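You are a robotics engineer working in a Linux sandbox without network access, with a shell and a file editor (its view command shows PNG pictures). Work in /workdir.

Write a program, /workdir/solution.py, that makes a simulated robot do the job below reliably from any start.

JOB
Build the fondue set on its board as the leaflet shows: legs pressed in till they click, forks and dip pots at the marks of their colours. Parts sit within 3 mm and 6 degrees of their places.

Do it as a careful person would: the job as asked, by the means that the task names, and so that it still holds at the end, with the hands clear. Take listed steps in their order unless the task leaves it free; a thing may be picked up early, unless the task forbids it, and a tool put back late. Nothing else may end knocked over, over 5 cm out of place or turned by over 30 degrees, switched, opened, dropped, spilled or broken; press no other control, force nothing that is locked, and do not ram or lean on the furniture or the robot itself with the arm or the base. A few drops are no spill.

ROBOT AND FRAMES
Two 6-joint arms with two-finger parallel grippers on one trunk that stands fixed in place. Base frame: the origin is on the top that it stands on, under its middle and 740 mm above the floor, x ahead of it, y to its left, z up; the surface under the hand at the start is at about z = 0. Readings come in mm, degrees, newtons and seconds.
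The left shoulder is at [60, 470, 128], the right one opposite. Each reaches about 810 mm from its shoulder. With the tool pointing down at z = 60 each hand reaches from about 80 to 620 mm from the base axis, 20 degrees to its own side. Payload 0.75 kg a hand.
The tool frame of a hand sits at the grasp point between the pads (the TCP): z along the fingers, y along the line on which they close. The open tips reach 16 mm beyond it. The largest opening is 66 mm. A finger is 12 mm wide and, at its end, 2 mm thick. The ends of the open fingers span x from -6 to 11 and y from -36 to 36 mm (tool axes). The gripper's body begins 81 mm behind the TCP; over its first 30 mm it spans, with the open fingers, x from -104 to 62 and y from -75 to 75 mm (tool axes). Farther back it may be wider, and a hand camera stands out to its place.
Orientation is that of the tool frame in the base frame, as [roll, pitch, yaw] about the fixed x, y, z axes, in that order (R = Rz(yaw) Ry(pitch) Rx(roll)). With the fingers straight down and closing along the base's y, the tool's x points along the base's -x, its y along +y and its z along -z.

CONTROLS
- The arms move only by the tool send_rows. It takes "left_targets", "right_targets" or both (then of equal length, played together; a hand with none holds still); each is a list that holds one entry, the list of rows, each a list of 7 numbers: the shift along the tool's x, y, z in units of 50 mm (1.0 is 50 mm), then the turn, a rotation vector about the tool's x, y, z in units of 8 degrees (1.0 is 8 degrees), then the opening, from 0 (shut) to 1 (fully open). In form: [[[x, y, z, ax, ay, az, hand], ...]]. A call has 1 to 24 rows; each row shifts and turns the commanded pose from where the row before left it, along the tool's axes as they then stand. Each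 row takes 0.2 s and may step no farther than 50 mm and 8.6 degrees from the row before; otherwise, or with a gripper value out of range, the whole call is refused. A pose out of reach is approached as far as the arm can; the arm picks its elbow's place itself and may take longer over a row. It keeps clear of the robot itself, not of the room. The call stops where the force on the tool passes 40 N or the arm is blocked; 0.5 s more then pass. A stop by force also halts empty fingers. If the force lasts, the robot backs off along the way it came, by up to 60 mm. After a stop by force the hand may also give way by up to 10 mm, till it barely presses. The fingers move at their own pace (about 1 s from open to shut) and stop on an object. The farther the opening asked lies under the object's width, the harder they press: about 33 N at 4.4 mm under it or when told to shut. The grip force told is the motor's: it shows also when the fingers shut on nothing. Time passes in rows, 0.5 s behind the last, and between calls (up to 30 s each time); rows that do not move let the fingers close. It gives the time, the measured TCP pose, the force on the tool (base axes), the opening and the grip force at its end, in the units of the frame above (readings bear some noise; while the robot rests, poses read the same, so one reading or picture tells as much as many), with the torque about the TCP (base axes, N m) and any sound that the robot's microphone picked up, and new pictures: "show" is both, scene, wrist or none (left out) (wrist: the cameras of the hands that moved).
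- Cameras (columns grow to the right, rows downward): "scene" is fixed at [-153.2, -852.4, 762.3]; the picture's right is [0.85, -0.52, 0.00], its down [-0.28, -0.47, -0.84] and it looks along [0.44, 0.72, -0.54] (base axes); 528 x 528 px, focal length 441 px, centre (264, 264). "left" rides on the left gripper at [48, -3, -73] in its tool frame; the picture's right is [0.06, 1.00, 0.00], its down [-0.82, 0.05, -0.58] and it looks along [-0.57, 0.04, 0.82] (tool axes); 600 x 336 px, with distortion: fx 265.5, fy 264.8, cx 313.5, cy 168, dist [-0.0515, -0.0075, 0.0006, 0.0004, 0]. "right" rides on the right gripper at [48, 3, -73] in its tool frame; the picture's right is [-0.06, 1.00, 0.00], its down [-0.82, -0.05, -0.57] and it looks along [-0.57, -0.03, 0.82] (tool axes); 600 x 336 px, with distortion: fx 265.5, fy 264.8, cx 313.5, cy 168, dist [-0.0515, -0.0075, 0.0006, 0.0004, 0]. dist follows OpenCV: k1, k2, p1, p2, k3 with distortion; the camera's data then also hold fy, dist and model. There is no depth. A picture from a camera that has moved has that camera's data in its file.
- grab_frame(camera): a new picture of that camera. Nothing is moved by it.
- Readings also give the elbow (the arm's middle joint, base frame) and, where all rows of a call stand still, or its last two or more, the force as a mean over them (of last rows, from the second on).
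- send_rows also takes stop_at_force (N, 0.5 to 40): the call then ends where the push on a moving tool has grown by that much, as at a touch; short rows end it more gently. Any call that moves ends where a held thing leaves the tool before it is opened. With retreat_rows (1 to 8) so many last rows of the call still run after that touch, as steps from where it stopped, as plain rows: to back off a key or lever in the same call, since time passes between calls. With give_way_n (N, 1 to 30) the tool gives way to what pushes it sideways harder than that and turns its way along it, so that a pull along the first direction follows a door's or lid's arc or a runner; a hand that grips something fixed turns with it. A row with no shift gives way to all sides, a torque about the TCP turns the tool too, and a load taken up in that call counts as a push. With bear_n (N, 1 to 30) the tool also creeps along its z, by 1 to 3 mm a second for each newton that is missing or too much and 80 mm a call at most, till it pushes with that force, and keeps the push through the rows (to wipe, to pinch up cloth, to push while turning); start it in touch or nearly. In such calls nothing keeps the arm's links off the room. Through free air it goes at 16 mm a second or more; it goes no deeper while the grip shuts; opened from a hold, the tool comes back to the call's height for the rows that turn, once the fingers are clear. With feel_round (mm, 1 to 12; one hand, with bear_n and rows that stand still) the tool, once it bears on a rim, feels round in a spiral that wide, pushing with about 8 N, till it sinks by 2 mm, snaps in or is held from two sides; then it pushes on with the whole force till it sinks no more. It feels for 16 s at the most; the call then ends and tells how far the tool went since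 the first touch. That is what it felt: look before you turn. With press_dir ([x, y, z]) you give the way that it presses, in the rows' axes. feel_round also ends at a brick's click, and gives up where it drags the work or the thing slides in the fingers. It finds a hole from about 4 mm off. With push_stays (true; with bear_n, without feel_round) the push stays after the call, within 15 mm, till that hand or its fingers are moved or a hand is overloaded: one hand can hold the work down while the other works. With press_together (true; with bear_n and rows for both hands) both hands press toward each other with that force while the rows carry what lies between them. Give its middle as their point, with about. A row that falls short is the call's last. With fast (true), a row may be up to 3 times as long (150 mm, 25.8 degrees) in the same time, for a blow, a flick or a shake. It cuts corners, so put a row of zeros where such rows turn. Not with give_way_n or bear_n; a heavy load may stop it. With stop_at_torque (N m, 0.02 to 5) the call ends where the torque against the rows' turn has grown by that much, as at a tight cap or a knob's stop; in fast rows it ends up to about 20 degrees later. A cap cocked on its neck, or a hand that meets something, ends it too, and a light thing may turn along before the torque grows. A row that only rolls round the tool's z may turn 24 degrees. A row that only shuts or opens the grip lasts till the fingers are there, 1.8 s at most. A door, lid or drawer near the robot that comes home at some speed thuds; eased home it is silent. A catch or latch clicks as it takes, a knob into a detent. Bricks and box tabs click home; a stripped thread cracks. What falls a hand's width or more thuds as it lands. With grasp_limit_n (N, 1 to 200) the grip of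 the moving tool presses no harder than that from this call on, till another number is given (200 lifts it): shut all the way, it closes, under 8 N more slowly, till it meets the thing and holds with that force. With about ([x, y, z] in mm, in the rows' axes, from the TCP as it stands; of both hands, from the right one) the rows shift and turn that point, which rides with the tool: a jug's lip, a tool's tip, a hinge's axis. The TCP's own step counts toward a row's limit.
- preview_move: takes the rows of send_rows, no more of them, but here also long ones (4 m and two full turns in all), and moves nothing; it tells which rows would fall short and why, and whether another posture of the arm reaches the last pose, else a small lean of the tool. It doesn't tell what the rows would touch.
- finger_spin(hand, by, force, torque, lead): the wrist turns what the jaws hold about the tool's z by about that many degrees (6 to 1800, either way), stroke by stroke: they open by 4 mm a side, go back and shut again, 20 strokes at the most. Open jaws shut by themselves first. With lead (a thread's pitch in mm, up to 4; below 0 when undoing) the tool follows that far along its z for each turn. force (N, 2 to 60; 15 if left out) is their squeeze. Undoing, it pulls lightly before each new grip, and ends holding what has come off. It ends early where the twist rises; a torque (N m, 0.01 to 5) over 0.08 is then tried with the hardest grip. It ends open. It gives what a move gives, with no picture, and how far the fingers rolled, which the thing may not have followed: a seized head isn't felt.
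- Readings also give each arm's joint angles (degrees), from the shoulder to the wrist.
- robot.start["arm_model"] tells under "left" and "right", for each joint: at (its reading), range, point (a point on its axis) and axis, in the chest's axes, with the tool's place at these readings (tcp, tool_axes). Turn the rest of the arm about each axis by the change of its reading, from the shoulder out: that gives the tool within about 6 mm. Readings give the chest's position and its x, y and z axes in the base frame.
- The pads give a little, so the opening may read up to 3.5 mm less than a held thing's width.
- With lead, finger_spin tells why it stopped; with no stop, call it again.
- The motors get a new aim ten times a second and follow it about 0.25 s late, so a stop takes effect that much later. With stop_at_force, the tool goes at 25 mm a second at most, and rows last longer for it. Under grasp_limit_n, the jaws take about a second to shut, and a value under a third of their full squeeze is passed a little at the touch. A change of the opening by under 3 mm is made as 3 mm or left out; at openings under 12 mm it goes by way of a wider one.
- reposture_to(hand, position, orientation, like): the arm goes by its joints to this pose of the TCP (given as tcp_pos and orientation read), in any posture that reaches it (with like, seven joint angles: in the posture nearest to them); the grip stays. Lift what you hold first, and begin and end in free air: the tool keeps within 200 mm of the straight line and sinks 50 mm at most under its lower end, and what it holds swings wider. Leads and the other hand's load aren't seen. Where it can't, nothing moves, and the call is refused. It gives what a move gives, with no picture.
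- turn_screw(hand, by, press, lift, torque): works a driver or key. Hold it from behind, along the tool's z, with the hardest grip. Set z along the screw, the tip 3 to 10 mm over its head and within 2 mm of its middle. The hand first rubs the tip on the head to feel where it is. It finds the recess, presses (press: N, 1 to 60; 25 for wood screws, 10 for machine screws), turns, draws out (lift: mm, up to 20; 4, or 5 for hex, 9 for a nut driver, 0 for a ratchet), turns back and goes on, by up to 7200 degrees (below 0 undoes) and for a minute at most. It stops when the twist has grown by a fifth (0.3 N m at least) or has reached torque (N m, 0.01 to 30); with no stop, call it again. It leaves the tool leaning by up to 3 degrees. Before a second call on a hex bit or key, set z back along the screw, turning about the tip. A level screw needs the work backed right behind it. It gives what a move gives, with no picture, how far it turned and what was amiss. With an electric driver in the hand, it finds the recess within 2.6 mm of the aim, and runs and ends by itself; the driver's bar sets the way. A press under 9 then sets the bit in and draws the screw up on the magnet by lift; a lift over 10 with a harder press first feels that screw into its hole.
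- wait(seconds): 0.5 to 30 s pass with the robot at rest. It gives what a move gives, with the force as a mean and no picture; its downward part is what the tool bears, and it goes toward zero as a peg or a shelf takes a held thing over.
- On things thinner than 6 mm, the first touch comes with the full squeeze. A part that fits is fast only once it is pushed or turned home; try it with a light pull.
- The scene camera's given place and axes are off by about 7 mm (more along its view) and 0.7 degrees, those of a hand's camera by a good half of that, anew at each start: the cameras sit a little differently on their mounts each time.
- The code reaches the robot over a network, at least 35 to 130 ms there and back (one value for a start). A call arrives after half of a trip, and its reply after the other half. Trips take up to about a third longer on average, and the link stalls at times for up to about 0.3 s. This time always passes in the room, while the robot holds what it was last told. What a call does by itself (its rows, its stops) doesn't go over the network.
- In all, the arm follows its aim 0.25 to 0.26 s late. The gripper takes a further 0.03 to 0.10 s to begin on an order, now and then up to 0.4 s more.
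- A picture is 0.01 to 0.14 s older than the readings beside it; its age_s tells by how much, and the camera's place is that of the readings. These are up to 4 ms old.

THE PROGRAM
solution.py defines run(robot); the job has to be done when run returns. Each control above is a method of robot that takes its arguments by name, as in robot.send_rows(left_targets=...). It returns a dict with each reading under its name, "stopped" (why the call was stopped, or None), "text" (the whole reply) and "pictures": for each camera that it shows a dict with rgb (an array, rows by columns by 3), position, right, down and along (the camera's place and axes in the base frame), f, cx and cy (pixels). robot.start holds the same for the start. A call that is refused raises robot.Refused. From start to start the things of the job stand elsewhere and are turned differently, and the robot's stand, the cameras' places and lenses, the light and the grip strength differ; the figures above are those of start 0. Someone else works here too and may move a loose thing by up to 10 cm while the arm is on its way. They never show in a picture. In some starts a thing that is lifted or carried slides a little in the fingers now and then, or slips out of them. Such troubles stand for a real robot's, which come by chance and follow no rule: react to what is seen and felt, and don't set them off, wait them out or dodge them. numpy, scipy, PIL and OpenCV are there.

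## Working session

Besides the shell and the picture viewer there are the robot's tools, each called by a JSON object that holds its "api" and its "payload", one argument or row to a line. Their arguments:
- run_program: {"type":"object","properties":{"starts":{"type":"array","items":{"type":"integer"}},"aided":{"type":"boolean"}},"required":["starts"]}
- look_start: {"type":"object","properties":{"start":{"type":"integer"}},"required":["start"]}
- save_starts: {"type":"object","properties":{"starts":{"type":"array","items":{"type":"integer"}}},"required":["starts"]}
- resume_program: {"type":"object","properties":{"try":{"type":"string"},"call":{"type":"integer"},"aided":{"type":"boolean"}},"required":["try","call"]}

Start 0 reads:
t: 0.0
left_tcp_pos: [312.2, 426.8, 324.4]
left_orientation: [180.0, -0.4, 180.0]
left_force: [0.5, -0.1, -0.1]
left_ft_torque: [0.02, -0.02, -0.02]
left_finger_gap: 66.1
left_grasp_force: 0.1
left_joint angles: [9.7, -16.6, 0.0, 88.8, 0.0, 108.2, 9.7]
left_elbow: [31.9, 474.9, 433.1]
right_tcp_pos: [300.2, -470.4, 326.1]
right_orientation: [-179.9, -0.4, 179.8]
right_force: [-0.7, -0.3, 0.2]
right_ft_torque: [0.01, 0.02, 0.03]
right_finger_gap: 66.1
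right_grasp_force: 0.0
right_joint angles: [0.0, -19.2, 0.0, 90.8, -0.1, 108.9, 0.2]
right_elbow: [17.1, -470.1, 430.9]
chest position: [0.0, 0.1, 128.2]
chest axes: [[1.0, 0.0, 0.0], [0.0, 1.0, 0.0], [0.0, 0.0, 1.0]]
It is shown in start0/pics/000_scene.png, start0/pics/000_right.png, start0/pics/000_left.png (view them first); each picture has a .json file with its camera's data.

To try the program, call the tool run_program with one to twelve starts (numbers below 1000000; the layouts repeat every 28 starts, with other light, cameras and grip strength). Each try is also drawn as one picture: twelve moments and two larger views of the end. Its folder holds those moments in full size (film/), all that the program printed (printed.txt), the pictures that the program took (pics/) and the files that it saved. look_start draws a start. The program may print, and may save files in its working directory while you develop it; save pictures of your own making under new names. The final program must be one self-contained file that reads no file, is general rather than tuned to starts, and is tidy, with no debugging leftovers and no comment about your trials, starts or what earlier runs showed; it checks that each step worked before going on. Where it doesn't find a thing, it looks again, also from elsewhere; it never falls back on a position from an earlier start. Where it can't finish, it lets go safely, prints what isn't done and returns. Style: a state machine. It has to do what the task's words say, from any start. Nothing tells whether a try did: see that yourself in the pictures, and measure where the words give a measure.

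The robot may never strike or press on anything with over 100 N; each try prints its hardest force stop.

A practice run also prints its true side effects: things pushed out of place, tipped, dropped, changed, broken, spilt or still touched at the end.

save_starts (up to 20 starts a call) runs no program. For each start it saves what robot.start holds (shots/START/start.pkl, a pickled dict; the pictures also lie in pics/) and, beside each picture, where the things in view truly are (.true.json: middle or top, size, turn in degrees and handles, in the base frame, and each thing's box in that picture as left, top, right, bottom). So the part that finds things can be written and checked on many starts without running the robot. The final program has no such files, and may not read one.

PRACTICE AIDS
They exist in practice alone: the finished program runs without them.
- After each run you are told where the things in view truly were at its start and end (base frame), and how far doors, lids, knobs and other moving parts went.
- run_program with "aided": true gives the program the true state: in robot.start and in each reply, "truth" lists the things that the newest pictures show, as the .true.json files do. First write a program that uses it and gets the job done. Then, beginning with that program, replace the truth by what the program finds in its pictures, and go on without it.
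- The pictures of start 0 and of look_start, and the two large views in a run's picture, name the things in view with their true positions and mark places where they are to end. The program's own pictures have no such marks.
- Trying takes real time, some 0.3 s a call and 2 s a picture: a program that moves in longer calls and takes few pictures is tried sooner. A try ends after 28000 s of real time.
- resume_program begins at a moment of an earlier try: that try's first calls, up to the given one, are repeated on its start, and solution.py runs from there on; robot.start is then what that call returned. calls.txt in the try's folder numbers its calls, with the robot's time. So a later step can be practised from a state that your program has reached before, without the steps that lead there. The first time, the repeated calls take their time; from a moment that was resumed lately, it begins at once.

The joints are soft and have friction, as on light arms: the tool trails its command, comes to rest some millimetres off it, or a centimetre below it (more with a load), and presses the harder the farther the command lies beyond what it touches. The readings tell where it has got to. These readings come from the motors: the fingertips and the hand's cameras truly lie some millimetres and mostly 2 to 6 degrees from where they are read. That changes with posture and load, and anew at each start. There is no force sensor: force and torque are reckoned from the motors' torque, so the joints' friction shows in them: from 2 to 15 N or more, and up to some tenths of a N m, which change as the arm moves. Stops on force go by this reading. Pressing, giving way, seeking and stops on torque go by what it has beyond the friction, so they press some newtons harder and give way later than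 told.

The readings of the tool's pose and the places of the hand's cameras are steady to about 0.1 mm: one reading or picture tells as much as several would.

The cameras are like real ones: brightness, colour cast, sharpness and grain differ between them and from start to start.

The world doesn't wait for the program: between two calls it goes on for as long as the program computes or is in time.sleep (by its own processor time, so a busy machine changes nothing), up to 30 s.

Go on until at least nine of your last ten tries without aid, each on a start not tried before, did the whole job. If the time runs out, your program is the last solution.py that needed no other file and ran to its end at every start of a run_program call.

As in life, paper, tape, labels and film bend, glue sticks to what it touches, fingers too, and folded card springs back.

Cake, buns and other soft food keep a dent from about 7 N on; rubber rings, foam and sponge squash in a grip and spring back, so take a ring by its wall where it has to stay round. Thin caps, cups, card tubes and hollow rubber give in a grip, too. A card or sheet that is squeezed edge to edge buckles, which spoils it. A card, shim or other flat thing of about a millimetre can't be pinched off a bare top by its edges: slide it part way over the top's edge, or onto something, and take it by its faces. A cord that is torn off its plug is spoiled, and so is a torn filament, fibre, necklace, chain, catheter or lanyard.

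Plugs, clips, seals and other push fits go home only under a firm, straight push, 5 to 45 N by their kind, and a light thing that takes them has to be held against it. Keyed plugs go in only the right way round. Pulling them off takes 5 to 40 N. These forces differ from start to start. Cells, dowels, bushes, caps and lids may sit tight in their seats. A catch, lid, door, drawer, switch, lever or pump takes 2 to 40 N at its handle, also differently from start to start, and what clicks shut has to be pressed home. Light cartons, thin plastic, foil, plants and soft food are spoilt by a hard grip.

```bash
cd /workdir; ls -laR . | head -50; cat start0/pics/*.json; nproc; free -g; python3 -V
```

```text
.:
total 16
drwxr-xr-x  4 agent agent 4096 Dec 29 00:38 .
drwxr-xr-x 22 root  root  4096 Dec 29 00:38 ..
drwxr-xr-x  2 agent agent 4096 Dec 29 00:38 pics
drwxr-xr-x  3 agent agent 4096 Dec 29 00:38 start0

./pics:
total 8
drwxr-xr-x 2 agent agent 4096 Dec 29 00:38 .
drwxr-xr-x 4 agent agent 4096 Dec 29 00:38 ..

./start0:
total 12
drwxr-xr-x 3 agent agent 4096 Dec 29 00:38 .
drwxr-xr-x 4 agent agent 4096 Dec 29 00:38 ..
drwxr-xr-x 2 agent agent 4096 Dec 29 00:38 pics

./start0/pics:
total 996
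drwxr-xr-x 2 agent agent   4096 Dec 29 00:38 .
drwxr-xr-x 3 agent agent   4096 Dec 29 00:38 ..
-rw-r--r-- 1 agent agent    273 Jan  1  1970 000_left.json
-rw-r--r-- 1 agent agent 264709 Jan  1  1970 000_left.png
-rw-r--r-- 1 agent agent    277 Jan  1  1970 000_right.json
-rw-r--r-- 1 agent agent 309023 Jan  1  1970 000_right.png
-rw-r--r-- 1 agent agent    196 Jan  1  1970 000_scene.json
-rw-r--r-- 1 agent agent 420644 Jan  1  1970 000_scene.png
{"position": [264.9, 423.5, 397.4], "right": [-0.0613, 0.9981, 0.0024], "down": [0.8199, 0.049, 0.5704], "along": [0.5692, 0.0369, -0.8213], "f": 265.5, "cx": 313.5, "cy": 168.0, "fy": 264.8, "dist": [-0.0515, -0.0075, 0.0006, 0.0004, 0], "model": "radial", "age_s": 0.025}{"position": [253.4, -467.0, 399.0], "right": [0.0619, 0.9981, -0.0005], "down": [0.8201, -0.0506, 0.5699], "along": [0.5688, -0.0357, -0.8217], "f": 265.5, "cx": 313.5, "cy": 168.0, "fy": 264.8, "dist": [-0.0515, -0.0075, 0.0006, 0.0004, 0], "model": "radial", "age_s": 0.041}{"position": [-153.2, -852.4, 762.3], "right": [0.8542, -0.5199, 0.0], "down": [-0.2831, -0.465, -0.8388], "along": [0.4361, 0.7165, -0.5444], "f": 440.9, "cx": 264.0, "cy": 264.0, "age_s": 0.071}2
               total        used        free      shared  buff/cache   available
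Mem:               3           0           3           0           0           3
Swap:              0           0           0
Python 3.13.15
```

View /workdir/start0/pics/000_scene.png

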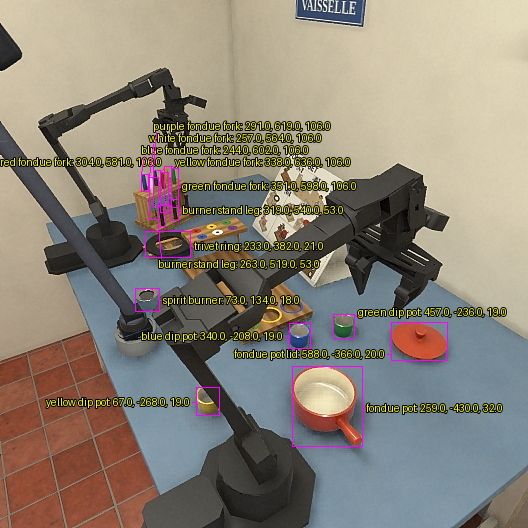

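View /workdir/start0/pics/000_right.png

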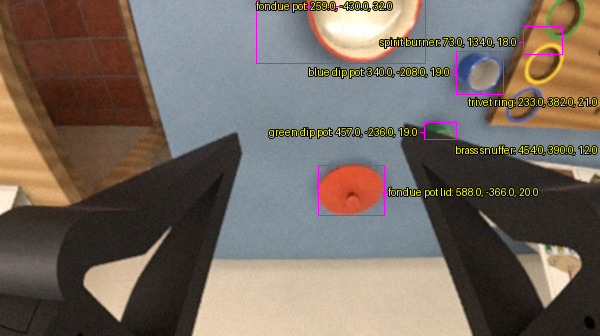

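View /workdir/start0/pics/000_left.png

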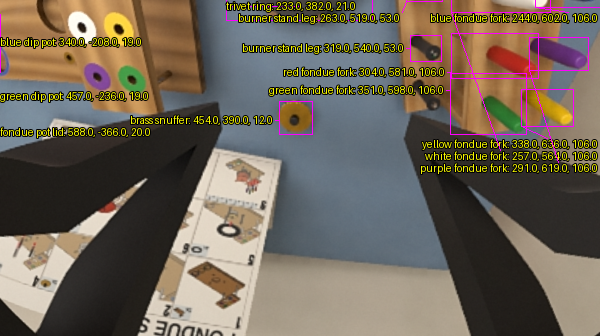

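{"api": "save_starts", "payload": {
  "starts": [0,1,2,3,4,5,6,7,8,9,10,11,12,13,14,15,16,17,18,19]
}}

```text
shots/0: start.pkl, pics/000_scene.true.json, pics/000_right.true.json, pics/000_left.true.json
shots/1: start.pkl, pics/000_scene.true.json, pics/000_right.true.json, pics/000_left.true.json
shots/2: start.pkl, pics/000_scene.true.json, pics/000_right.true.json, pics/000_left.true.json
shots/3: start.pkl, pics/000_scene.true.json, pics/000_right.true.json, pics/000_left.true.json
shots/4: start.pkl, pics/000_scene.true.json, pics/000_right.true.json, pics/000_left.true.json
shots/5: start.pkl, pics/000_scene.true.json, pics/000_right.true.json, pics/000_left.true.json
shots/6: start.pkl, pics/000_scene.true.json, pics/000_right.true.json, pics/000_left.true.json
shots/7: start.pkl, pics/000_scene.true.json, pics/000_right.true.json, pics/000_left.true.json
shots/8: start.pkl, pics/000_scene.true.json, pics/000_right.true.json, pics/000_left.true.json
shots/9: start.pkl, pics/000_scene.true.json, pics/000_right.true.json, pics/000_left.true.json
shots/10: start.pkl, pics/000_scene.true.json, pics/000_right.true.json, pics/000_left.true.json
shots/11: start.pkl, pics/000_scene.true.json, pics/000_right.true.json, pics/000_left.true.json
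shots/12: start.pkl, pics/000_scene.true.json, pics/000_right.true.json, pics/000_left.true.json
shots/13: start.pkl, pics/000_scene.true.json, pics/000_right.true.json, pics/000_left.true.json
shots/14: start.pkl, pics/000_scene.true.json, pics/000_right.true.json, pics/000_left.true.json
shots/15: start.pkl, pics/000_scene.true.json, pics/000_right.true.json, pics/000_left.true.json
shots/16: start.pkl, pics/000_scene.true.json, pics/000_right.true.json, pics/000_left.true.json
shots/17: start.pkl, pics/000_scene.true.json, pics/000_right.true.json, pics/000_left.true.json
shots/18: start.pkl, pics/000_scene.true.json, pics/000_right.true.json, pics/000_left.true.json
shots/19: start.pkl, pics/000_scene.true.json, pics/000_right.true.json, pics/000_left.true.json
```

{"api": "look_start", "payload": {
  "start": 1
}}

```text
t: 0.0
left_tcp_pos: [318.9, 403.9, 281.7]
left_orientation: [-179.9, -0.3, 179.9]
left_force: [0.7, 0.5, -0.5]
left_ft_torque: [-0.01, -0.01, 0.0]
left_finger_gap: 66.0
left_grasp_force: 0.1
left_joint angles: [14.2, -16.4, 0.0, 97.0, 0.1, 99.8, 14.1]
left_elbow: [33.1, 476.9, 433.1]
right_tcp_pos: [300.1, -469.3, 326.4]
right_orientation: [179.9, -0.4, -179.8]
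right_force: [-0.6, 0.0, -0.2]
right_ft_torque: [0.0, -0.03, 0.0]
right_finger_gap: 66.0
right_grasp_force: 0.0
right_joint angles: [0.1, -19.3, 0.0, 90.8, 0.1, 108.9, -0.2]
right_elbow: [16.8, -469.9, 430.9]
chest position: [-0.2, 0.0, 127.9]
chest axes: [[1.0, 0.0, 0.0], [0.0, 1.0, 0.0], [0.0, 0.0, 1.0]]
pictures: runs/002_start1/pics/000_scene.png, runs/002_start1/pics/000_right.png, runs/002_start1/pics/000_left.png
```

```bash
cd /workdir; ls -R shots/0; for f in shots/0/pics/*.true.json; do echo $f; cat $f; echo; done; python3 -c "
import pickle
s=pickle.load(open('shots/0/start.pkl','rb'))
for k,v in s.items():
    if k!='pictures': print(k, repr(v))
for k,v in s['pictures'].items():
    print(k,{a:(b if a!='rgb' else b.shape) for a,b in v.items()})
"; pip list 2>/dev/null
```

```text
shots/0:
pics
start.pkl

shots/0/pics:
000_left.json
000_left.png
000_left.true.json
000_right.json
000_right.png
000_right.true.json
000_scene.json
000_scene.png
000_scene.true.json
shots/0/pics/000_left.true.json
{"time_s": 0.0, "things": [{"name": "red fondue fork", "centre": [304.0, 581.0, 106.0], "size": [15.0, 15.0, 160.0], "yaw": -70.0, "tilt": 0, "foot_top_z": [26.0, 186.0], "box": [451, 33, 538, 78]}, {"name": "yellow fondue fork", "centre": [338.0, 636.0, 106.0], "size": [15.0, 15.0, 160.0], "yaw": -70.0, "tilt": 0, "foot_top_z": [26.0, 186.0], "box": [521, 89, 573, 126]}, {"name": "green fondue fork", "centre": [351.0, 598.0, 106.0], "size": [15.0, 15.0, 160.0], "yaw": -70.0, "tilt": 0, "foot_top_z": [26.0, 186.0], "box": [450, 73, 526, 134]}, {"name": "blue fondue fork", "centre": [244.0, 602.0, 106.0], "size": [15.0, 15.0, 160.0], "yaw": -70.0, "tilt": 0, "foot_top_z": [26.0, 186.0], "box": [535, -27, 601, 7]}, {"name": "white fondue fork", "centre": [257.0, 564.0, 106.0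], "size": [15.0, 15.0, 160.0], "yaw": -70.0, "tilt": 0, "foot_top_z": [26.0, 186.0], "box": [451, -20, 550, 12]}, {"name": "purple fondue fork", "centre": [291.0, 619.0, 106.0], "size": [15.0, 15.0, 160.0], "yaw": -70.0, "tilt": 0, "foot_top_z": [26.0, 186.0], "box": [529, 37, 588, 70]}, {"name": "trivet ring", "centre": [233.0, 382.0, 21.0], "size": [152.0, 154.0, 6.0], "yaw": -90.0, "tilt": 0, "foot_top_z": [18.0, 24.0], "box": [226, -125, 372, 20]}, {"name": "spirit burner", "centre": [73.0, 134.0, 18.0], "size": [60.0, 60.0, 35.0], "yaw": 108.0, "tilt": 0, "foot_top_z": [0.0, 35.0]}, {"name": "brass snuffer", "centre": [454.0, 390.0, 12.0], "size": [54.0, 54.0, 24.0], "yaw": -90.0, "tilt": 0, "foot_top_z": [0.0, 24.0], "box": [279, 101, 312, 134]}, {"name": "fondue pot", "centre": [259.0, -430.0, 32.0], "size": [130.0, 188.0, 63.0], "yaw": 173.0, "tilt": 0, "foot_top_z": [0.0, 63.0]}, {"name": "fondue pot lid", "centre": [588.0, -366.0, 20.0], "size": [130.0, 130.0, 40.0], "yaw": 120.0, "tilt": 0, "foot_top_z": [0.0, 40.0], "box": [-46, 114, -16, 156]}, {"name": "green dip pot", "centre": [457.0, -236.0, 19.0], "size": [52.0, 51.0, 38.0], "yaw": -179.0, "tilt": 0, "foot_top_z": [0.0, 38.0], "box": [-42, 76, -14, 115]}, {"name": "yellow dip pot", "centre": [67.0, -268.0, 19.0], "size": [52.0, 51.0, 38.0], "yaw": 101.0, "tilt": 0, "foot_top_z": [0.0, 38.0]}, {"name": "blue dip pot", "centre": [340.0, -208.0, 19.0], "size": [52.0, 51.0, 38.0], "yaw": -62.0, "tilt": 0, "foot_top_z": [0.0, 38.0], "box": [-23, 14, 0, 72]}, {"name": "burner stand leg", "centre": [263.0, 519.0, 53.0], "size": [16.0, 16.0, 87.0], "yaw": -70.0, "tilt": 0, "foot_top_z": [9.0, 96.0], "box": [406, -20, 442, 1]}, {"name": "burner stand leg", "centre": [319.0, 540.0, 53.0], "size": [16.0, 16.0, 87.0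], "yaw": -70.0, "tilt": 0, "foot_top_z": [9.0, 96.0], "box": [410, 35, 441, 61]}]}
shots/0/pics/000_right.true.json
{"time_s": 0.0, "things": [{"name": "red fondue fork", "centre": [304.0, 581.0, 106.0], "size": [15.0, 15.0, 160.0], "yaw": -70.0, "tilt": 0, "foot_top_z": [26.0, 186.0]}, {"name": "yellow fondue fork", "centre": [338.0, 636.0, 106.0], "size": [15.0, 15.0, 160.0], "yaw": -70.0, "tilt": 0, "foot_top_z": [26.0, 186.0]}, {"name": "green fondue fork", "centre": [351.0, 598.0, 106.0], "size": [15.0, 15.0, 160.0], "yaw": -70.0, "tilt": 0, "foot_top_z": [26.0, 186.0]}, {"name": "blue fondue fork", "centre": [244.0, 602.0, 106.0], "size": [15.0, 15.0, 160.0], "yaw": -70.0, "tilt": 0, "foot_top_z": [26.0, 186.0]}, {"name": "white fondue fork", "centre": [257.0, 564.0, 106.0], "size": [15.0, 15.0, 160.0], "yaw": -70.0, "tilt": 0, "foot_top_z": [26.0, 186.0]}, {"name": "purple fondue fork", "centre": [291.0, 619.0, 106.0], "size": [15.0, 15.0, 160.0], "yaw": -70.0, "tilt": 0, "foot_top_z": [26.0, 186.0]}, {"name": "trivet ring", "centre": [233.0, 382.0, 21.0], "size": [152.0, 154.0, 6.0], "yaw": -90.0, "tilt": 0, "foot_top_z": [18.0, 24.0], "box": [609, 53, 664, 113]}, {"name": "spirit burner", "centre": [73.0, 134.0, 18.0], "size": [60.0, 60.0, 35.0], "yaw": 108.0, "tilt": 0, "foot_top_z": [0.0, 35.0], "box": [523, 26, 562, 54]}, {"name": "brass snuffer", "centre": [454.0, 390.0, 12.0], "size": [54.0, 54.0, 24.0], "yaw": -90.0, "tilt": 0, "foot_top_z": [0.0, 24.0], "box": [660, 136, 673, 158]}, {"name": "fondue pot", "centre": [259.0, -430.0, 32.0], "size": [130.0, 188.0, 63.0], "yaw": 173.0, "tilt": 0, "foot_top_z": [0.0, 63.0], "box": [256, -67, 425, 63]}, {"name": "fondue pot lid", "centre": [588.0, -366.0, 20.0], "size": [130.0, 130.0, 40.0], "yaw": 120.0, "tilt":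 0, "foot_top_z": [0.0, 40.0], "box": [318, 165, 384, 215]}, {"name": "green dip pot", "centre": [457.0, -236.0, 19.0], "size": [52.0, 51.0, 38.0], "yaw": -179.0, "tilt": 0, "foot_top_z": [0.0, 38.0], "box": [424, 122, 456, 139]}, {"name": "yellow dip pot", "centre": [67.0, -268.0, 19.0], "size": [52.0, 51.0, 38.0], "yaw": 101.0, "tilt": 0, "foot_top_z": [0.0, 38.0]}, {"name": "blue dip pot", "centre": [340.0, -208.0, 19.0], "size": [52.0, 51.0, 38.0], "yaw": -62.0, "tilt": 0, "foot_top_z": [0.0, 38.0], "box": [456, 51, 503, 94]}, {"name": "burner stand leg", "centre": [263.0, 519.0, 53.0], "size": [16.0, 16.0, 87.0], "yaw": -70.0, "tilt": 0, "foot_top_z": [9.0, 96.0]}, {"name": "burner stand leg", "centre": [319.0, 540.0, 53.0], "size": [16.0, 16.0, 87.0], "yaw": -70.0, "tilt": 0, "foot_top_z": [9.0, 96.0]}]}
shots/0/pics/000_scene.true.json
{"time_s": 0.0, "things": [{"name": "red fondue fork", "centre": [304.0, 581.0, 106.0], "size": [15.0, 15.0, 160.0], "yaw": -70.0, "tilt": 0, "foot_top_z": [26.0, 186.0], "box": [160, 172, 168, 212]}, {"name": "yellow fondue fork", "centre": [338.0, 636.0, 106.0], "size": [15.0, 15.0, 160.0], "yaw": -70.0, "tilt": 0, "foot_top_z": [26.0, 186.0], "box": [164, 166, 171, 205]}, {"name": "green fondue fork", "centre": [351.0, 598.0, 106.0], "size": [15.0, 15.0, 160.0], "yaw": -70.0, "tilt": 0, "foot_top_z": [26.0, 186.0], "box": [171, 168, 178, 207]}, {"name": "blue fondue fork", "centre": [244.0, 602.0, 106.0], "size": [15.0, 15.0, 160.0], "yaw": -70.0, "tilt": 0, "foot_top_z": [26.0, 186.0], "box": [141, 174, 148, 191]}, {"name": "white fondue fork", "centre": [257.0, 564.0, 106.0], "size": [15.0, 15.0, 160.0], "yaw": -70.0, "tilt": 0, "foot_top_z": [26.0, 186.0], "box": [149, 177, 158, 219]}, {"name": "purple fondue fork", "centre":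 [291.0, 619.0, 106.0], "size": [15.0, 15.0, 160.0], "yaw": -70.0, "tilt": 0, "foot_top_z": [26.0, 186.0], "box": [153, 170, 160, 206]}, {"name": "trivet ring", "centre": [233.0, 382.0, 21.0], "size": [152.0, 154.0, 6.0], "yaw": -90.0, "tilt": 0, "foot_top_z": [18.0, 24.0], "box": [145, 231, 190, 257]}, {"name": "spirit burner", "centre": [73.0, 134.0, 18.0], "size": [60.0, 60.0, 35.0], "yaw": 108.0, "tilt": 0, "foot_top_z": [0.0, 35.0], "box": [135, 288, 159, 311]}, {"name": "brass snuffer", "centre": [454.0, 390.0, 12.0], "size": [54.0, 54.0, 24.0], "yaw": -90.0, "tilt": 0, "foot_top_z": [0.0, 24.0]}, {"name": "fondue pot", "centre": [259.0, -430.0, 32.0], "size": [130.0, 188.0, 63.0], "yaw": 173.0, "tilt": 0, "foot_top_z": [0.0, 63.0], "box": [292, 366, 362, 446]}, {"name": "fondue pot lid", "centre": [588.0, -366.0, 20.0], "size": [130.0, 130.0, 40.0], "yaw": 120.0, "tilt": 0, "foot_top_z": [0.0, 40.0], "box": [391, 322, 447, 360]}, {"name": "green dip pot", "centre": [457.0, -236.0, 19.0], "size": [52.0, 51.0, 38.0], "yaw": -179.0, "tilt": 0, "foot_top_z": [0.0, 38.0], "box": [333, 314, 354, 338]}, {"name": "yellow dip pot", "centre": [67.0, -268.0, 19.0], "size": [52.0, 51.0, 38.0], "yaw": 101.0, "tilt": 0, "foot_top_z": [0.0, 38.0], "box": [196, 387, 219, 415]}, {"name": "blue dip pot", "centre": [340.0, -208.0, 19.0], "size": [52.0, 51.0, 38.0], "yaw": -62.0, "tilt": 0, "foot_top_z": [0.0, 38.0], "box": [289, 323, 310, 348]}, {"name": "burner stand leg", "centre": [263.0, 519.0, 53.0], "size": [16.0, 16.0, 87.0], "yaw": -70.0, "tilt": 0, "foot_top_z": [9.0, 96.0], "box": [158, 205, 165, 226]}, {"name": "burner stand leg", "centre": [319.0, 540.0, 53.0], "size": [16.0, 16.0, 87.0], "yaw": -70.0, "tilt": 0, "foot_top_z": [9.0, 96.0], "box": [171, 199, 178, 220]}]}
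stopped None
text 't: 0.0\nleft_tcp_pos: [312.2, 426.8, 324.4]\nleft_orientation: [180.0, -0.4, 180.0]\nleft_force: [0.5, -0.1, -0.1]\nleft_ft_torque: [0.02, -0.02, -0.02]\nleft_finger_gap: 66.1\nleft_grasp_force: 0.1\nleft_joint angles: [9.7, -16.6, 0.0, 88.8, 0.0, 108.2, 9.7]\nleft_elbow: [31.9, 474.9, 433.1]\nright_tcp_pos: [300.2, -470.4, 326.1]\nright_orientation: [-179.9, -0.4, 179.8]\nright_force: [-0.7, -0.3, 0.2]\nright_ft_torque: [0.01, 0.02, 0.03]\nright_finger_gap: 66.1\nright_grasp_force: 0.0\nright_joint angles: [0.0, -19.2, 0.0, 90.8, -0.1, 108.9, 0.2]\nright_elbow: [17.1, -470.1, 430.9]\nchest position: [0.0, 0.1, 128.2]\nchest axes: [[1.0, 0.0, 0.0], [0.0, 1.0, 0.0], [0.0, 0.0, 1.0]]'
t 0.0
left_tcp_pos [312.2, 426.8, 324.4]
left_orientation [180.0, -0.4, 180.0]
left_force [0.5, -0.1, -0.1]
left_ft_torque [0.02, -0.02, -0.02]
left_finger_gap 66.1
left_grasp_force 0.1
left_joint angles [9.7, -16.6, 0.0, 88.8, 0.0, 108.2, 9.7]
left_elbow [31.9, 474.9, 433.1]
right_tcp_pos [300.2, -470.4, 326.1]
right_orientation [-179.9, -0.4, 179.8]
right_force [-0.7, -0.3, 0.2]
right_ft_torque [0.01, 0.02, 0.03]
right_finger_gap 66.1
right_grasp_force 0.0
right_joint angles [0.0, -19.2, 0.0, 90.8, -0.1, 108.9, 0.2]
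right_elbow [17.1, -470.1, 430.9]
chest position [0.0, 0.1, 128.2]
chest axes [[1.0, 0.0, 0.0], [0.0, 1.0, 0.0], [0.0, 0.0, 1.0]]
arm_model {'left': {'at': [9.69, -16.56, 0.0, 88.79, 0.03, 108.2, 9.66], 'range': [[-175.0, 175.0], [-104.0, 70.0], [0.0, 0.0], [2.0, 178.0], [-175.0, 175.0], [-105.0, 126.0], [-175.0, 175.0]], 'point': [[60.0, 470.0, -48.0], [60.0, 470.0, 0.0], [60.0, 470.0, 0.0], [32.0, 474.8, 304.6], [219.7, 442.7, 365.6], [313.6, 426.7, 396.1], [312.8, 426.8, 291.4]], 'axis': [[0.0, 0.0, -1.0], [0.1683, 0.9857, 0.0], [0.0, 0.0, 0.0], [0.1683, 0.9857, 0.0], [-0.9387, 0.1603, -0.3053], [0.1684, 0.9857, -0.0005], [0.0075, -0.0007, 1.0]], 'slides': [False, False, False, False, False, False, False], 'tcp': [312.2, 426.9, 196.4], 'tool_axes': [[-1.0, -0.0002, 0.0067], [-0.0002, 1.0, 0.0008], [-0.0067, 0.0007, -1.0]]}, 'right': {'at': [0.04, -19.24, 0.0, 90.8, -0.09, 108.89, 0.17], 'range': [[-175.0, 175.0], [-104.0, 70.0], [0.0, 0.0], [2.0, 178.0], [-175.0, 175.0], [-105.0, 126.0], [-175.0, 175.0]], 'point': [[60.0, -470.0, -48.0], [60.0, -470.0, 0.0], [60.0, -470.0, 0.0], [17.4, -470.0, 302.9], [207.1, -469.9, 366.2], [301.9, -469.8, 397.8], [301.1, -470.0, 293.1]], 'axis': [[0.0, 0.0, 1.0], [-0.0007, 1.0, 0.0], [0.0, 0.0, 0.0], [-0.0007, 1.0, 0.0], [0.9486, 0.0007, 0.3164], [-0.0002, 1.0, -0.0014], [-0.0078, -0.0014, -1.0]], 'slides': [False, False, False, False, False, False, False], 'tcp': [300.5, -470.1, 198.1], 'tool_axes': [[-1.0, 0.0035, 0.007], [0.0035, 1.0, -0.0015], [-0.007, -0.0014, -1.0]]}}
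scene {'position': array([-153.2, -852.4,  762.3]), 'right': array([ 0.8542, -0.5199,  0.    ]), 'down': array([-0.2831, -0.465 , -0.8388]), 'along': array([ 0.4361,  0.7165, -0.5444]), 'f': 440.9, 'cx': 264.0, 'cy': 264.0, 'age_s': 0.071, 'rgb': (528, 528, 3)}
right {'position': array([ 253.4, -467. ,  399. ]), 'right': array([ 6.190e-02,  9.981e-01, -5.000e-04]), 'down': array([ 0.8201, -0.0506,  0.5699]), 'along': array([ 0.5688, -0.0357, -0.8217]), 'f': 265.5, 'cx': 313.5, 'cy': 168.0, 'fy': 264.8, 'dist': array([-0.0515, -0.0075,  0.0006,  0.0004,  0.    ]), 'model': 'radial', 'age_s': 0.041, 'rgb': (336, 600, 3)}
left {'position': array([264.9, 423.5, 397.4]), 'right': array([-0.0613,  0.9981,  0.0024]), 'down': array([0.8199, 0.049 , 0.5704]), 'along': array([ 0.5692,  0.0369, -0.8213]), 'f': 265.5, 'cx': 313.5, 'cy': 168.0, 'fy': 264.8, 'dist': array([-0.0515, -0.0075,  0.0006,  0.0004,  0.    ]), 'model': 'radial', 'age_s': 0.025, 'rgb': (336, 600, 3)}
```

View /workdir/runs/002_start1/pics/000_scene.png

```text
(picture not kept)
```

```bash
cd /workdir; mkdir -p tmp; cat > tmp/mont.py <<'E'
import pickle, numpy as np, cv2, json
for k in range(0,20,4):
    ims=[]
    for i in range(k,k+4):
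        s=pickle.load(open(f'shots/{i}/start.pkl','rb'))
        p=s['pictures']['scene']
        im=cv2.cvtColor(p['rgb'],cv2.COLOR_RGB2BGR)
        print(i,im.shape,p['position'],p['along'],p['f'],p.get('dist'), s['left_tcp_pos'], s['right_tcp_pos'], s['pictures']['left']['rgb'].shape, s['pictures']['left']['f'], s['pictures']['right']['f'])
        im=cv2.resize(im,(792,792),interpolation=cv2.INTER_CUBIC)
        cv2.putText(im,str(i),(10,30),0,1,(0,255,255),2)
        ims.append(im)
    cv2.imwrite(f'tmp/m{k}.png',np.vstack([np.hstack(ims[:2]),np.hstack(ims[2:])]))
E
python3 tmp/mont.py
```

```text
0 (528, 528, 3) [-153.2 -852.4  762.3] [ 0.4361  0.7165 -0.5444] 440.9 None [312.2, 426.8, 324.4] [300.2, -470.4, 326.1] (336, 600, 3) 265.5 265.5
1 (528, 528, 3) [-224.8  701.7 1052.9] [ 0.389  -0.466  -0.7947] 427.7 None [318.9, 403.9, 281.7] [300.1, -469.3, 326.4] (336, 600, 3) 265.5 265.5
2 (528, 528, 3) [-200.2  691.1 1091.2] [ 0.401  -0.4271 -0.8104] 428.4 None [384.6, 409.3, 280.8] [300.5, -470.2, 326.6] (336, 600, 3) 265.5 265.5
3 (528, 528, 3) [-111.3  821.6 1339.7] [ 0.2888 -0.4741 -0.8318] 656.8 None [281.2, 310.7, 339.0] [300.4, -470.3, 326.1] (336, 600, 3) 265.5 265.5
4 (528, 528, 3) [-230.5 -987.3 1339.7] [ 0.3575  0.5197 -0.776 ] 573.1 None [319.9, 152.4, 279.3] [281.0, -74.1, 278.9] (336, 600, 3) 265.5 265.5
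5 (528, 528, 3) [-316.8 -507.1  927. ] [ 0.4586  0.5696 -0.682 ] 441.6 None [362.4, 430.5, 280.4] [300.4, -469.8, 326.3] (336, 600, 3) 265.5 265.5
6 (528, 528, 3) [-343.6 -957.8 1292.6] [ 0.4465  0.4796 -0.7554] 650.2 None [313.2, 162.0, 279.8] [280.4, -75.5, 279.8] (336, 600, 3) 265.5 265.5
7 (528, 528, 3) [-191.2 -918.1 1360.7] [ 0.3482  0.5058 -0.7892] 581.2 None [295.6, 196.9, 280.5] [285.3, -52.1, 278.9] (336, 600, 3) 265.5 265.5
8 (528, 528, 3) [-414.2  949.7 1142.4] [ 0.5107 -0.5293 -0.6775] 592.4 None [330.0, 369.5, 280.6] [300.5, -470.0, 326.1] (336, 600, 3) 265.5 265.5
9 (528, 528, 3) [-403.4 -744.2 1256.2] [ 0.5254  0.4591 -0.7164] 618.5 None [334.3, 304.6, 309.1] [300.5, -470.0, 326.0] (336, 600, 3) 265.5 265.5
10 (528, 528, 3) [-427.4 -922.1 1166.2] [ 0.5253  0.5489 -0.6502] 617.1 None [313.1, 277.9, 280.5] [300.5, -470.0, 326.1] (336, 600, 3) 265.5 265.5
11 (528, 528, 3) [-614.1 -821.9  915.1] [ 0.6413  0.5451 -0.54  ] 684.0 None [277.9, 404.1, 346.6] [300.6, -469.9, 326.1] (336, 600, 3) 265.5 265.5
12 (528, 528, 3) [-487.2 -984.8  957.1] [ 0.5835  0.604  -0.5428] 629.0 None [330.8, 256.5, 280.5] [300.4, -469.9, 326.2] (336, 600, 3) 265.5 265.5
13 (528, 528, 3) [-475.   805.9 1127.7] [ 0.4996 -0.5494 -0.6698] 537.3 None [290.8, 300.8, 343.4] [300.7, -470.0, 325.9] (336, 600, 3) 265.5 265.5
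14 (528, 528, 3) [ -56.5  948.  1425.8] [ 0.1557 -0.4571 -0.8757] 619.6 None [264.7, 386.9, 303.6] [300.6, -469.7, 326.1] (336, 600, 3) 265.5 265.5
15 (528, 528, 3) [-150.6 -395.4 1070.5] [ 0.351   0.4459 -0.8234] 417.1 None [285.3, 398.7, 376.8] [300.3, -470.1, 325.9] (336, 600, 3) 265.5 265.5
16 (528, 528, 3) [-187.5 -761.   897.7] [ 0.51    0.5691 -0.645 ] 472.0 None [349.3, 275.9, 280.5] [285.8, -50.9, 278.5] (336, 600, 3) 265.5 265.5
17 (528, 528, 3) [-293.3 -532.6 1026. ] [ 0.5369  0.3602 -0.7629] 474.8 None [340.8, 285.7, 281.1] [396.8, -470.4, 276.7] (336, 600, 3) 265.5 265.5
18 (528, 528, 3) [-170.8  646.6 1115.6] [ 0.3668 -0.4978 -0.7859] 440.3 None [393.5, 378.0, 280.6] [300.5, -470.4, 326.0] (336, 600, 3) 265.5 265.5
19 (528, 528, 3) [-104.9 -556.6 1027.1] [ 0.3128  0.5772 -0.7544] 476.8 None [387.1, 448.8, 280.7] [300.4, -470.3, 326.1] (336, 600, 3) 265.5 265.5
```

View /workdir/tmp/m0.png

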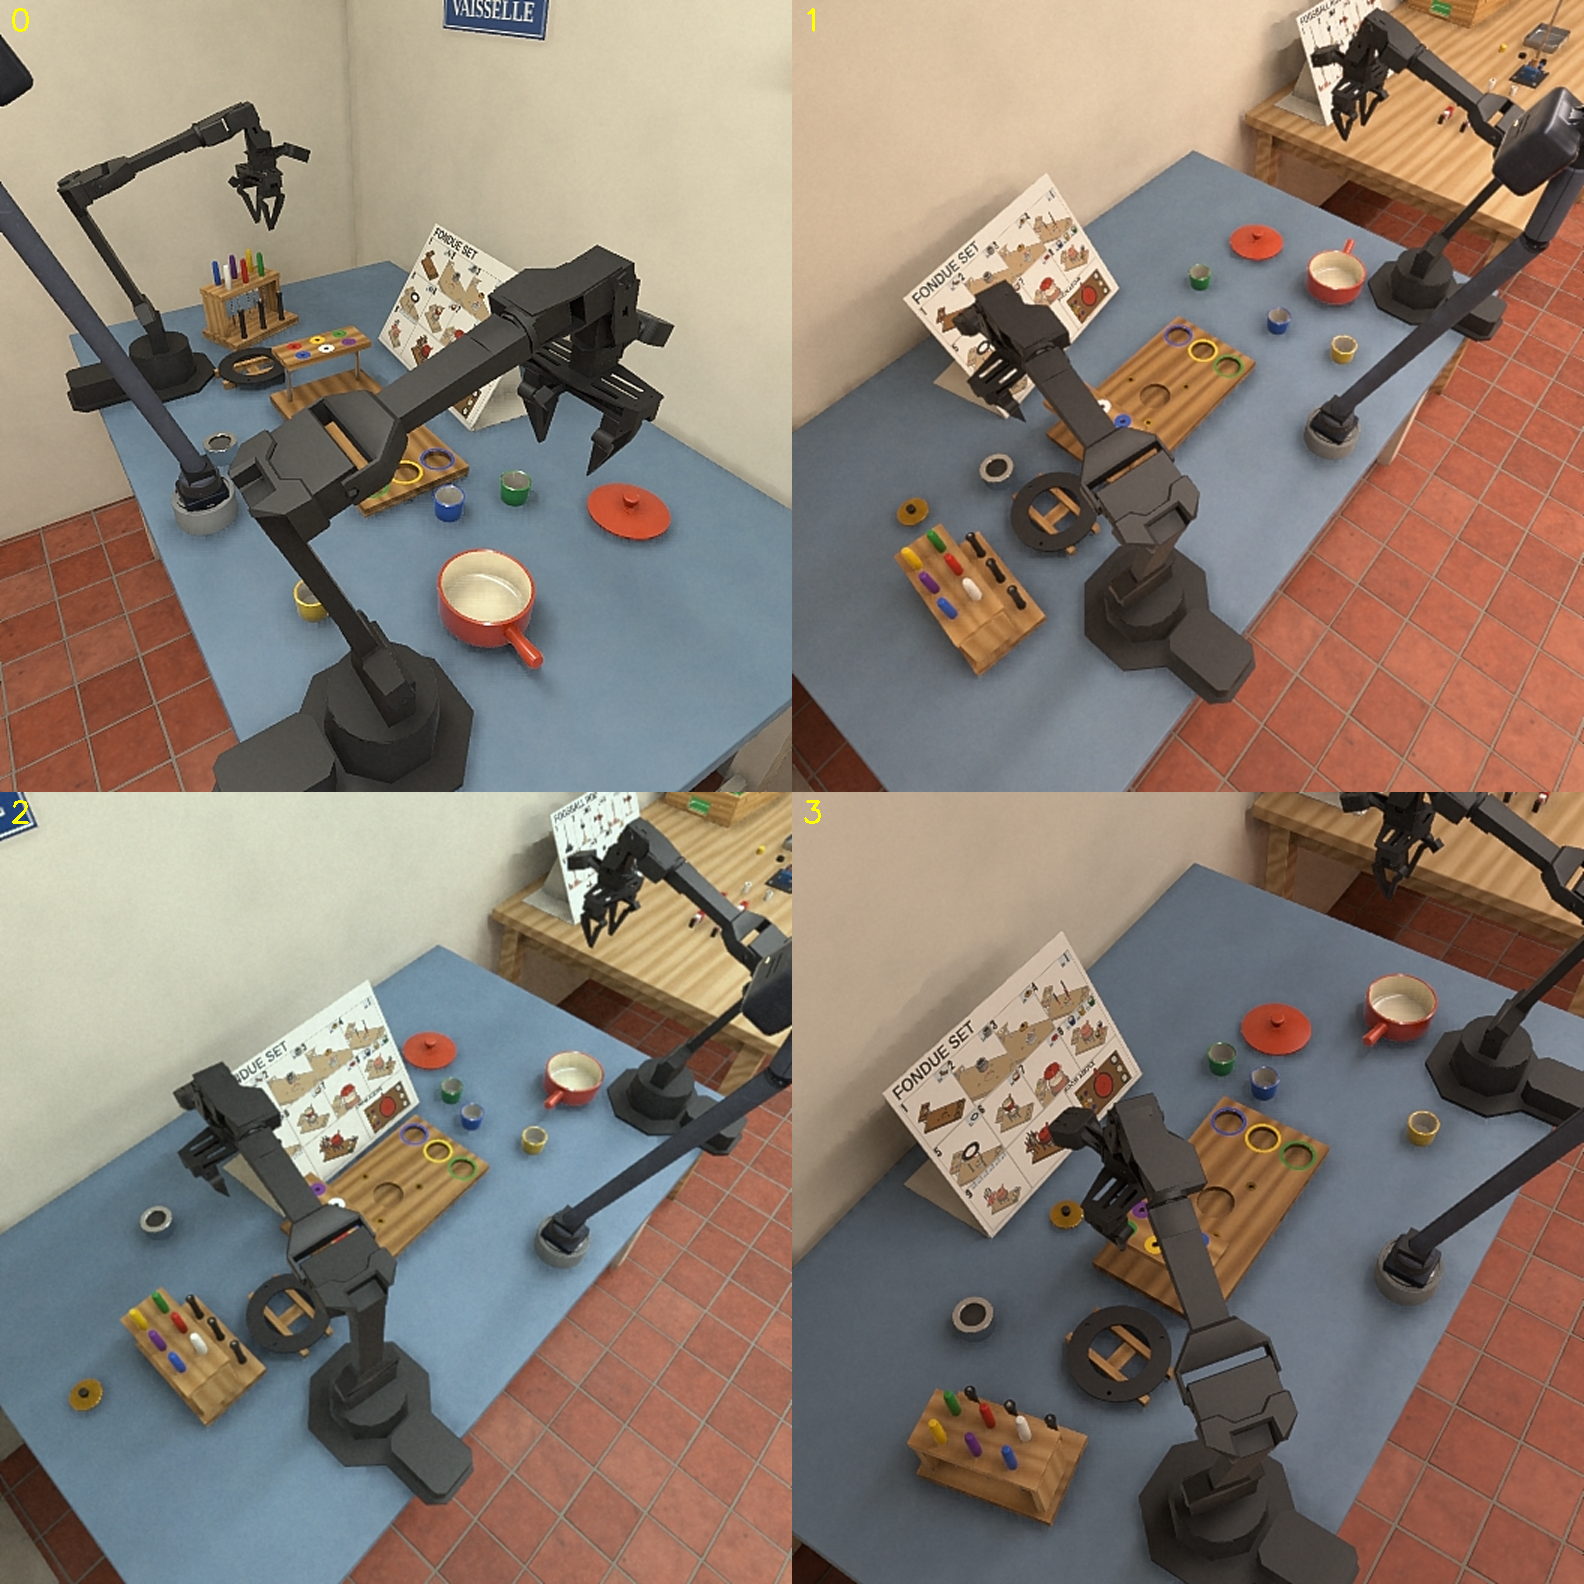

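{"api": "save_starts", "payload": {
  "starts": [20,21,22,23,24,25,26,27,28,29]
}}

```text
shots/20: start.pkl, pics/000_scene.true.json, pics/000_right.true.json, pics/000_left.true.json
shots/21: start.pkl, pics/000_scene.true.json, pics/000_right.true.json, pics/000_left.true.json
shots/22: start.pkl, pics/000_scene.true.json, pics/000_right.true.json, pics/000_left.true.json
shots/23: start.pkl, pics/000_scene.true.json, pics/000_right.true.json, pics/000_left.true.json
shots/24: start.pkl, pics/000_scene.true.json, pics/000_right.true.json, pics/000_left.true.json
shots/25: start.pkl, pics/000_scene.true.json, pics/000_right.true.json, pics/000_left.true.json
shots/26: start.pkl, pics/000_scene.true.json, pics/000_right.true.json, pics/000_left.true.json
shots/27: start.pkl, pics/000_scene.true.json, pics/000_right.true.json, pics/000_left.true.json
shots/28: start.pkl, pics/000_scene.true.json, pics/000_right.true.json, pics/000_left.true.json
shots/29: start.pkl, pics/000_scene.true.json, pics/000_right.true.json, pics/000_left.true.json
```

```bash
cd /workdir; cat > tmp/mont.py <<'E'
import pickle, numpy as np, cv2, json
for k in range(4,28,12):
    ims=[]
    for i in range(k,k+12):
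        s=pickle.load(open(f'shots/{i}/start.pkl','rb'))
        p=s['pictures']['scene']
        im=cv2.cvtColor(p['rgb'],cv2.COLOR_RGB2BGR)
        cv2.putText(im,str(i),(10,30),0,1,(0,255,255),2)
        ims.append(im)
    cv2.imwrite(f'tmp/m{k}.png',np.vstack([np.hstack(ims[j:j+4]) for j in (0,4,8)]))
for i in range(30):
    d={}
    for c in ('scene','left','right'):
        for t in json.load(open(f'shots/{i}/pics/000_{c}.true.json'))['things']:
            d[(t['name'],tuple(t['centre']))]=t
    print(i,' '.join(f"{t['name'].replace('fondue ','').replace('burner stand ','').replace(' dip pot','D').replace(' fork','F').replace('spirit ','').replace('brass ','').replace('trivet ','')}({t['centre'][0]:.0f},{t['centre'][1]:.0f},{t['yaw']:.0f})" for t in d.values() if 'fork' not in t['name'] or 'red' in t['name']))
E
python3 tmp/mont.py
```

```text
0 redF(304,581,-70) ring(233,382,-90) burner(73,134,108) snuffer(454,390,-90) pot(259,-430,173) pot lid(588,-366,120) greenD(457,-236,-179) yellowD(67,-268,101) blueD(340,-208,-62) leg(263,519,-70) leg(319,540,-70)
1 redF(276,640,-98) ring(292,453,-93) burner(431,464,-174) snuffer(495,613,-170) pot(222,-385,-166) pot lid(446,-375,46) greenD(466,-177,-143) yellowD(92,-195,-130) blueD(246,-178,137) leg(210,604,-98) leg(270,596,-98)
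2 redF(326,616,-90) ring(274,458,-92) burner(607,508,-86) snuffer(417,790,118) pot(223,-339,6) pot lid(548,-239,82) greenD(414,-160,-27) yellowD(188,-168,67) blueD(330,-131,-99) leg(266,573,-90) leg(326,572,-90)
3 redF(352,565,-77) ring(301,354,-99) burner(518,425,-83) snuffer(518,192,18) pot(254,-467,-4) pot lid(432,-352,-2) greenD(474,-223,-112) yellowD(100,-270,40) blueD(380,-214,165) leg(303,509,-77) leg(362,522,-77)
4 redF(287,319,-90) ring(245,152,-98) burner(473,336,93) snuffer(417,492,12) pot(285,-584,-2) pot lid(551,-611,-72) greenD(418,-464,-110) yellowD(149,-268,111) blueD(314,-406,-66) leg(226,275,-90) leg(286,275,-90)
5 redF(234,650,-68) ring(307,455,-87) burner(531,680,-144) snuffer(539,347,3) pot(177,-278,169) pot lid(544,-296,-177) greenD(479,-91,-84) yellowD(349,-115,-82) blueD(365,-196,109) leg(196,586,-68) leg(251,609,-68)
6 redF(272,365,-59) ring(264,157,-85) burner(472,392,-40) snuffer(425,197,130) pot(201,-599,80) pot lid(580,-528,-122) greenD(419,-461,-115) yellowD(42,-280,-97) blueD(261,-463,179) leg(243,296,-59) leg(294,327,-59)
7 redF(267,368,-61) ring(199,167,-85) burner(338,186,-64) snuffer(498,131,8) pot(327,-584,179) pot lid(558,-553,136) greenD(489,-330,162) yellowD(130,-335,-85) blueD(402,-430,-62) leg(236,300,-61) leg(288,329,-61)
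8 redF(394,648,-89) ring(283,449,-83) burner(493,371,-49) snuffer(447,470,78) pot(209,-296,-8) pot lid(576,-199,-174) greenD(421,-141,-9) yellowD(176,-105,165) blueD(293,-122,-102) leg(334,604,-89) leg(394,604,-89)
9 redF(452,439,-82) ring(299,262,-92) burner(474,251,-63) snuffer(145,181,18) pot(280,-498,-174) pot lid(458,-520,179) greenD(576,-357,-102) yellowD(169,-316,-96) blueD(427,-306,-61) leg(399,387,-82) leg(459,396,-82) leg(518,405,-82)
10 redF(393,426,-92) ring(162,258,-101) burner(284,593,-76) snuffer(429,283,-39) pot(298,-533,-108) pot lid(586,-435,49) greenD(448,-314,-103) yellowD(86,-210,-163) blueD(319,-362,-89) leg(331,384,-92) leg(391,382,-92) leg(451,379,-92)
11 redF(349,629,-92) ring(324,456,-92) burner(459,406,-168) snuffer(157,684,-70) pot(227,-273,-124) pot lid(564,-283,-115) greenD(501,-87,-160) yellowD(89,-63,18) blueD(254,-118,-84) leg(287,587,-92) leg(347,585,-92)
12 redF(414,464,-73) ring(263,261,-99) burner(553,238,6) snuffer(420,217,-8) pot(347,-522,-164) pot lid(542,-407,-62) greenD(521,-236,-73) yellowD(168,-311,88) blueD(347,-311,178) leg(369,405,-73) leg(427,422,-73)
13 redF(367,466,-112) ring(138,258,-97) burner(379,222,160) snuffer(563,294,-153) pot(254,-527,113) pot lid(499,-473,-89) greenD(342,-358,29) yellowD(74,-290,-151) blueD(195,-321,25) leg(295,447,-112) leg(350,425,-112)
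14 redF(235,678,-86) ring(246,507,-91) burner(434,203,-125) snuffer(519,555,-36) pot(130,-273,46) pot lid(456,-198,-177) greenD(301,-114,-88) yellowD(81,-93,-149) blueD(218,-79,161) leg(178,631,-86) leg(238,634,-86)
15 redF(287,646,-70) ring(323,458,-93) burner(492,292,-111) snuffer(493,602,-161) pot(205,-318,-178) pot lid(583,-261,-178) greenD(366,-187,-55) yellowD(153,-73,-180) blueD(252,-151,38) leg(246,584,-70) leg(302,604,-70)
16 redF(422,445,-106) ring(256,247,-89) burner(547,254,108) snuffer(406,284,-3) pot(288,-523,109) pot lid(508,-510,-110) greenD(519,-346,77) yellowD(228,-317,-99) blueD(348,-341,-107) leg(352,419,-106) leg(410,403,-106)
17 redF(339,425,-92) ring(250,255,-101) burner(437,281,-39) snuffer(585,335,-19) pot(287,-533,51) pot lid(577,-366,-80) greenD(390,-305,35) yellowD(82,-298,176) blueD(191,-352,5) leg(277,383,-92) leg(337,381,-92)
18 redF(422,469,-124) ring(276,265,-92) burner(540,220,-34) snuffer(493,4,173) pot(239,-516,-4) pot lid(577,-568,-127) greenD(362,-417,-56) yellowD(34,-172,-106) blueD(126,-303,-176) leg(348,465,-124) leg(398,432,-124)
19 redF(246,663,-67) ring(384,448,-85) burner(549,483,-158) snuffer(239,510,57) pot(230,-273,35) pot lid(507,-326,156) greenD(476,-158,32) yellowD(127,0,-73) blueD(301,-100,93) leg(208,599,-67) leg(264,622,-67)
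20 redF(319,447,-112) ring(240,257,-82) burner(466,233,-103) snuffer(479,354,86) pot(233,-494,26) pot lid(601,-382,-92) greenD(429,-365,42) yellowD(139,-282,-66) blueD(309,-319,-111) leg(249,420,-106) leg(307,405,-106)
21 redF(372,311,-72) ring(250,109,-102) burner(525,124,-171) snuffer(385,121,-87) pot(164,-649,165) pot lid(626,-585,-26) greenD(416,-541,102) yellowD(223,-484,-66) blueD(320,-469,-75) leg(328,251,-72) leg(386,269,-72)
22 redF(259,638,-77) ring(250,457,-93) burner(430,466,129) snuffer(539,490,-124) pot(167,-256,176) pot lid(578,-185,131) greenD(419,-107,-74) yellowD(176,-102,142) blueD(297,-126,-69) leg(210,581,-77) leg(269,595,-77)
23 redF(322,548,-96) ring(294,346,-88) burner(593,397,95) snuffer(520,313,-99) pot(257,-391,-159) pot lid(625,-407,-80) greenD(482,-304,100) yellowD(147,-173,-96) blueD(403,-229,-158) leg(257,510,-96) leg(317,504,-96)
24 redF(344,669,-73) ring(328,475,-92) burner(485,319,-179) snuffer(462,432,-173) pot(196,-271,-173) pot lid(568,-186,71) greenD(404,-139,-148) yellowD(111,-9,145) blueD(291,-106,-107) leg(300,609,-73) leg(357,627,-73)
25 redF(215,665,-118) ring(277,464,-88) burner(430,476,43) snuffer(424,593,154) pot(225,-287,169) pot lid(546,-285,-88) greenD(498,-128,-73) yellowD(108,-19,36) blueD(385,-123,0) leg(141,654,-118) leg(194,626,-118)
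26 redF(215,653,-106) ring(324,452,-82) burner(521,149,0) snuffer(532,473,83) pot(290,-271,-136) pot lid(521,-322,-68) greenD(540,-81,149) yellowD(131,-97,-90) blueD(367,-98,-81) leg(145,628,-106) leg(202,611,-106)
27 redF(328,479,-101) ring(187,285,-100) burner(486,403,71) snuffer(533,213,-35) pot(312,-499,-30) pot lid(557,-467,-80) greenD(434,-317,-103) yellowD(121,-164,151) blueD(292,-326,44) leg(263,444,-99) leg(322,436,-99)
28 redF(304,581,-70) ring(233,382,-90) burner(73,134,108) snuffer(454,390,-90) pot(259,-430,173) pot lid(588,-366,120) greenD(457,-236,-179) yellowD(67,-268,101) blueD(340,-208,-62) leg(263,519,-70) leg(319,540,-70)
29 redF(276,640,-98) ring(292,453,-93) burner(431,464,-174) snuffer(495,613,-170) pot(222,-385,-166) pot lid(446,-375,46) greenD(466,-177,-143) yellowD(92,-195,-130) blueD(246,-178,137) leg(210,604,-98) leg(270,596,-98)
```

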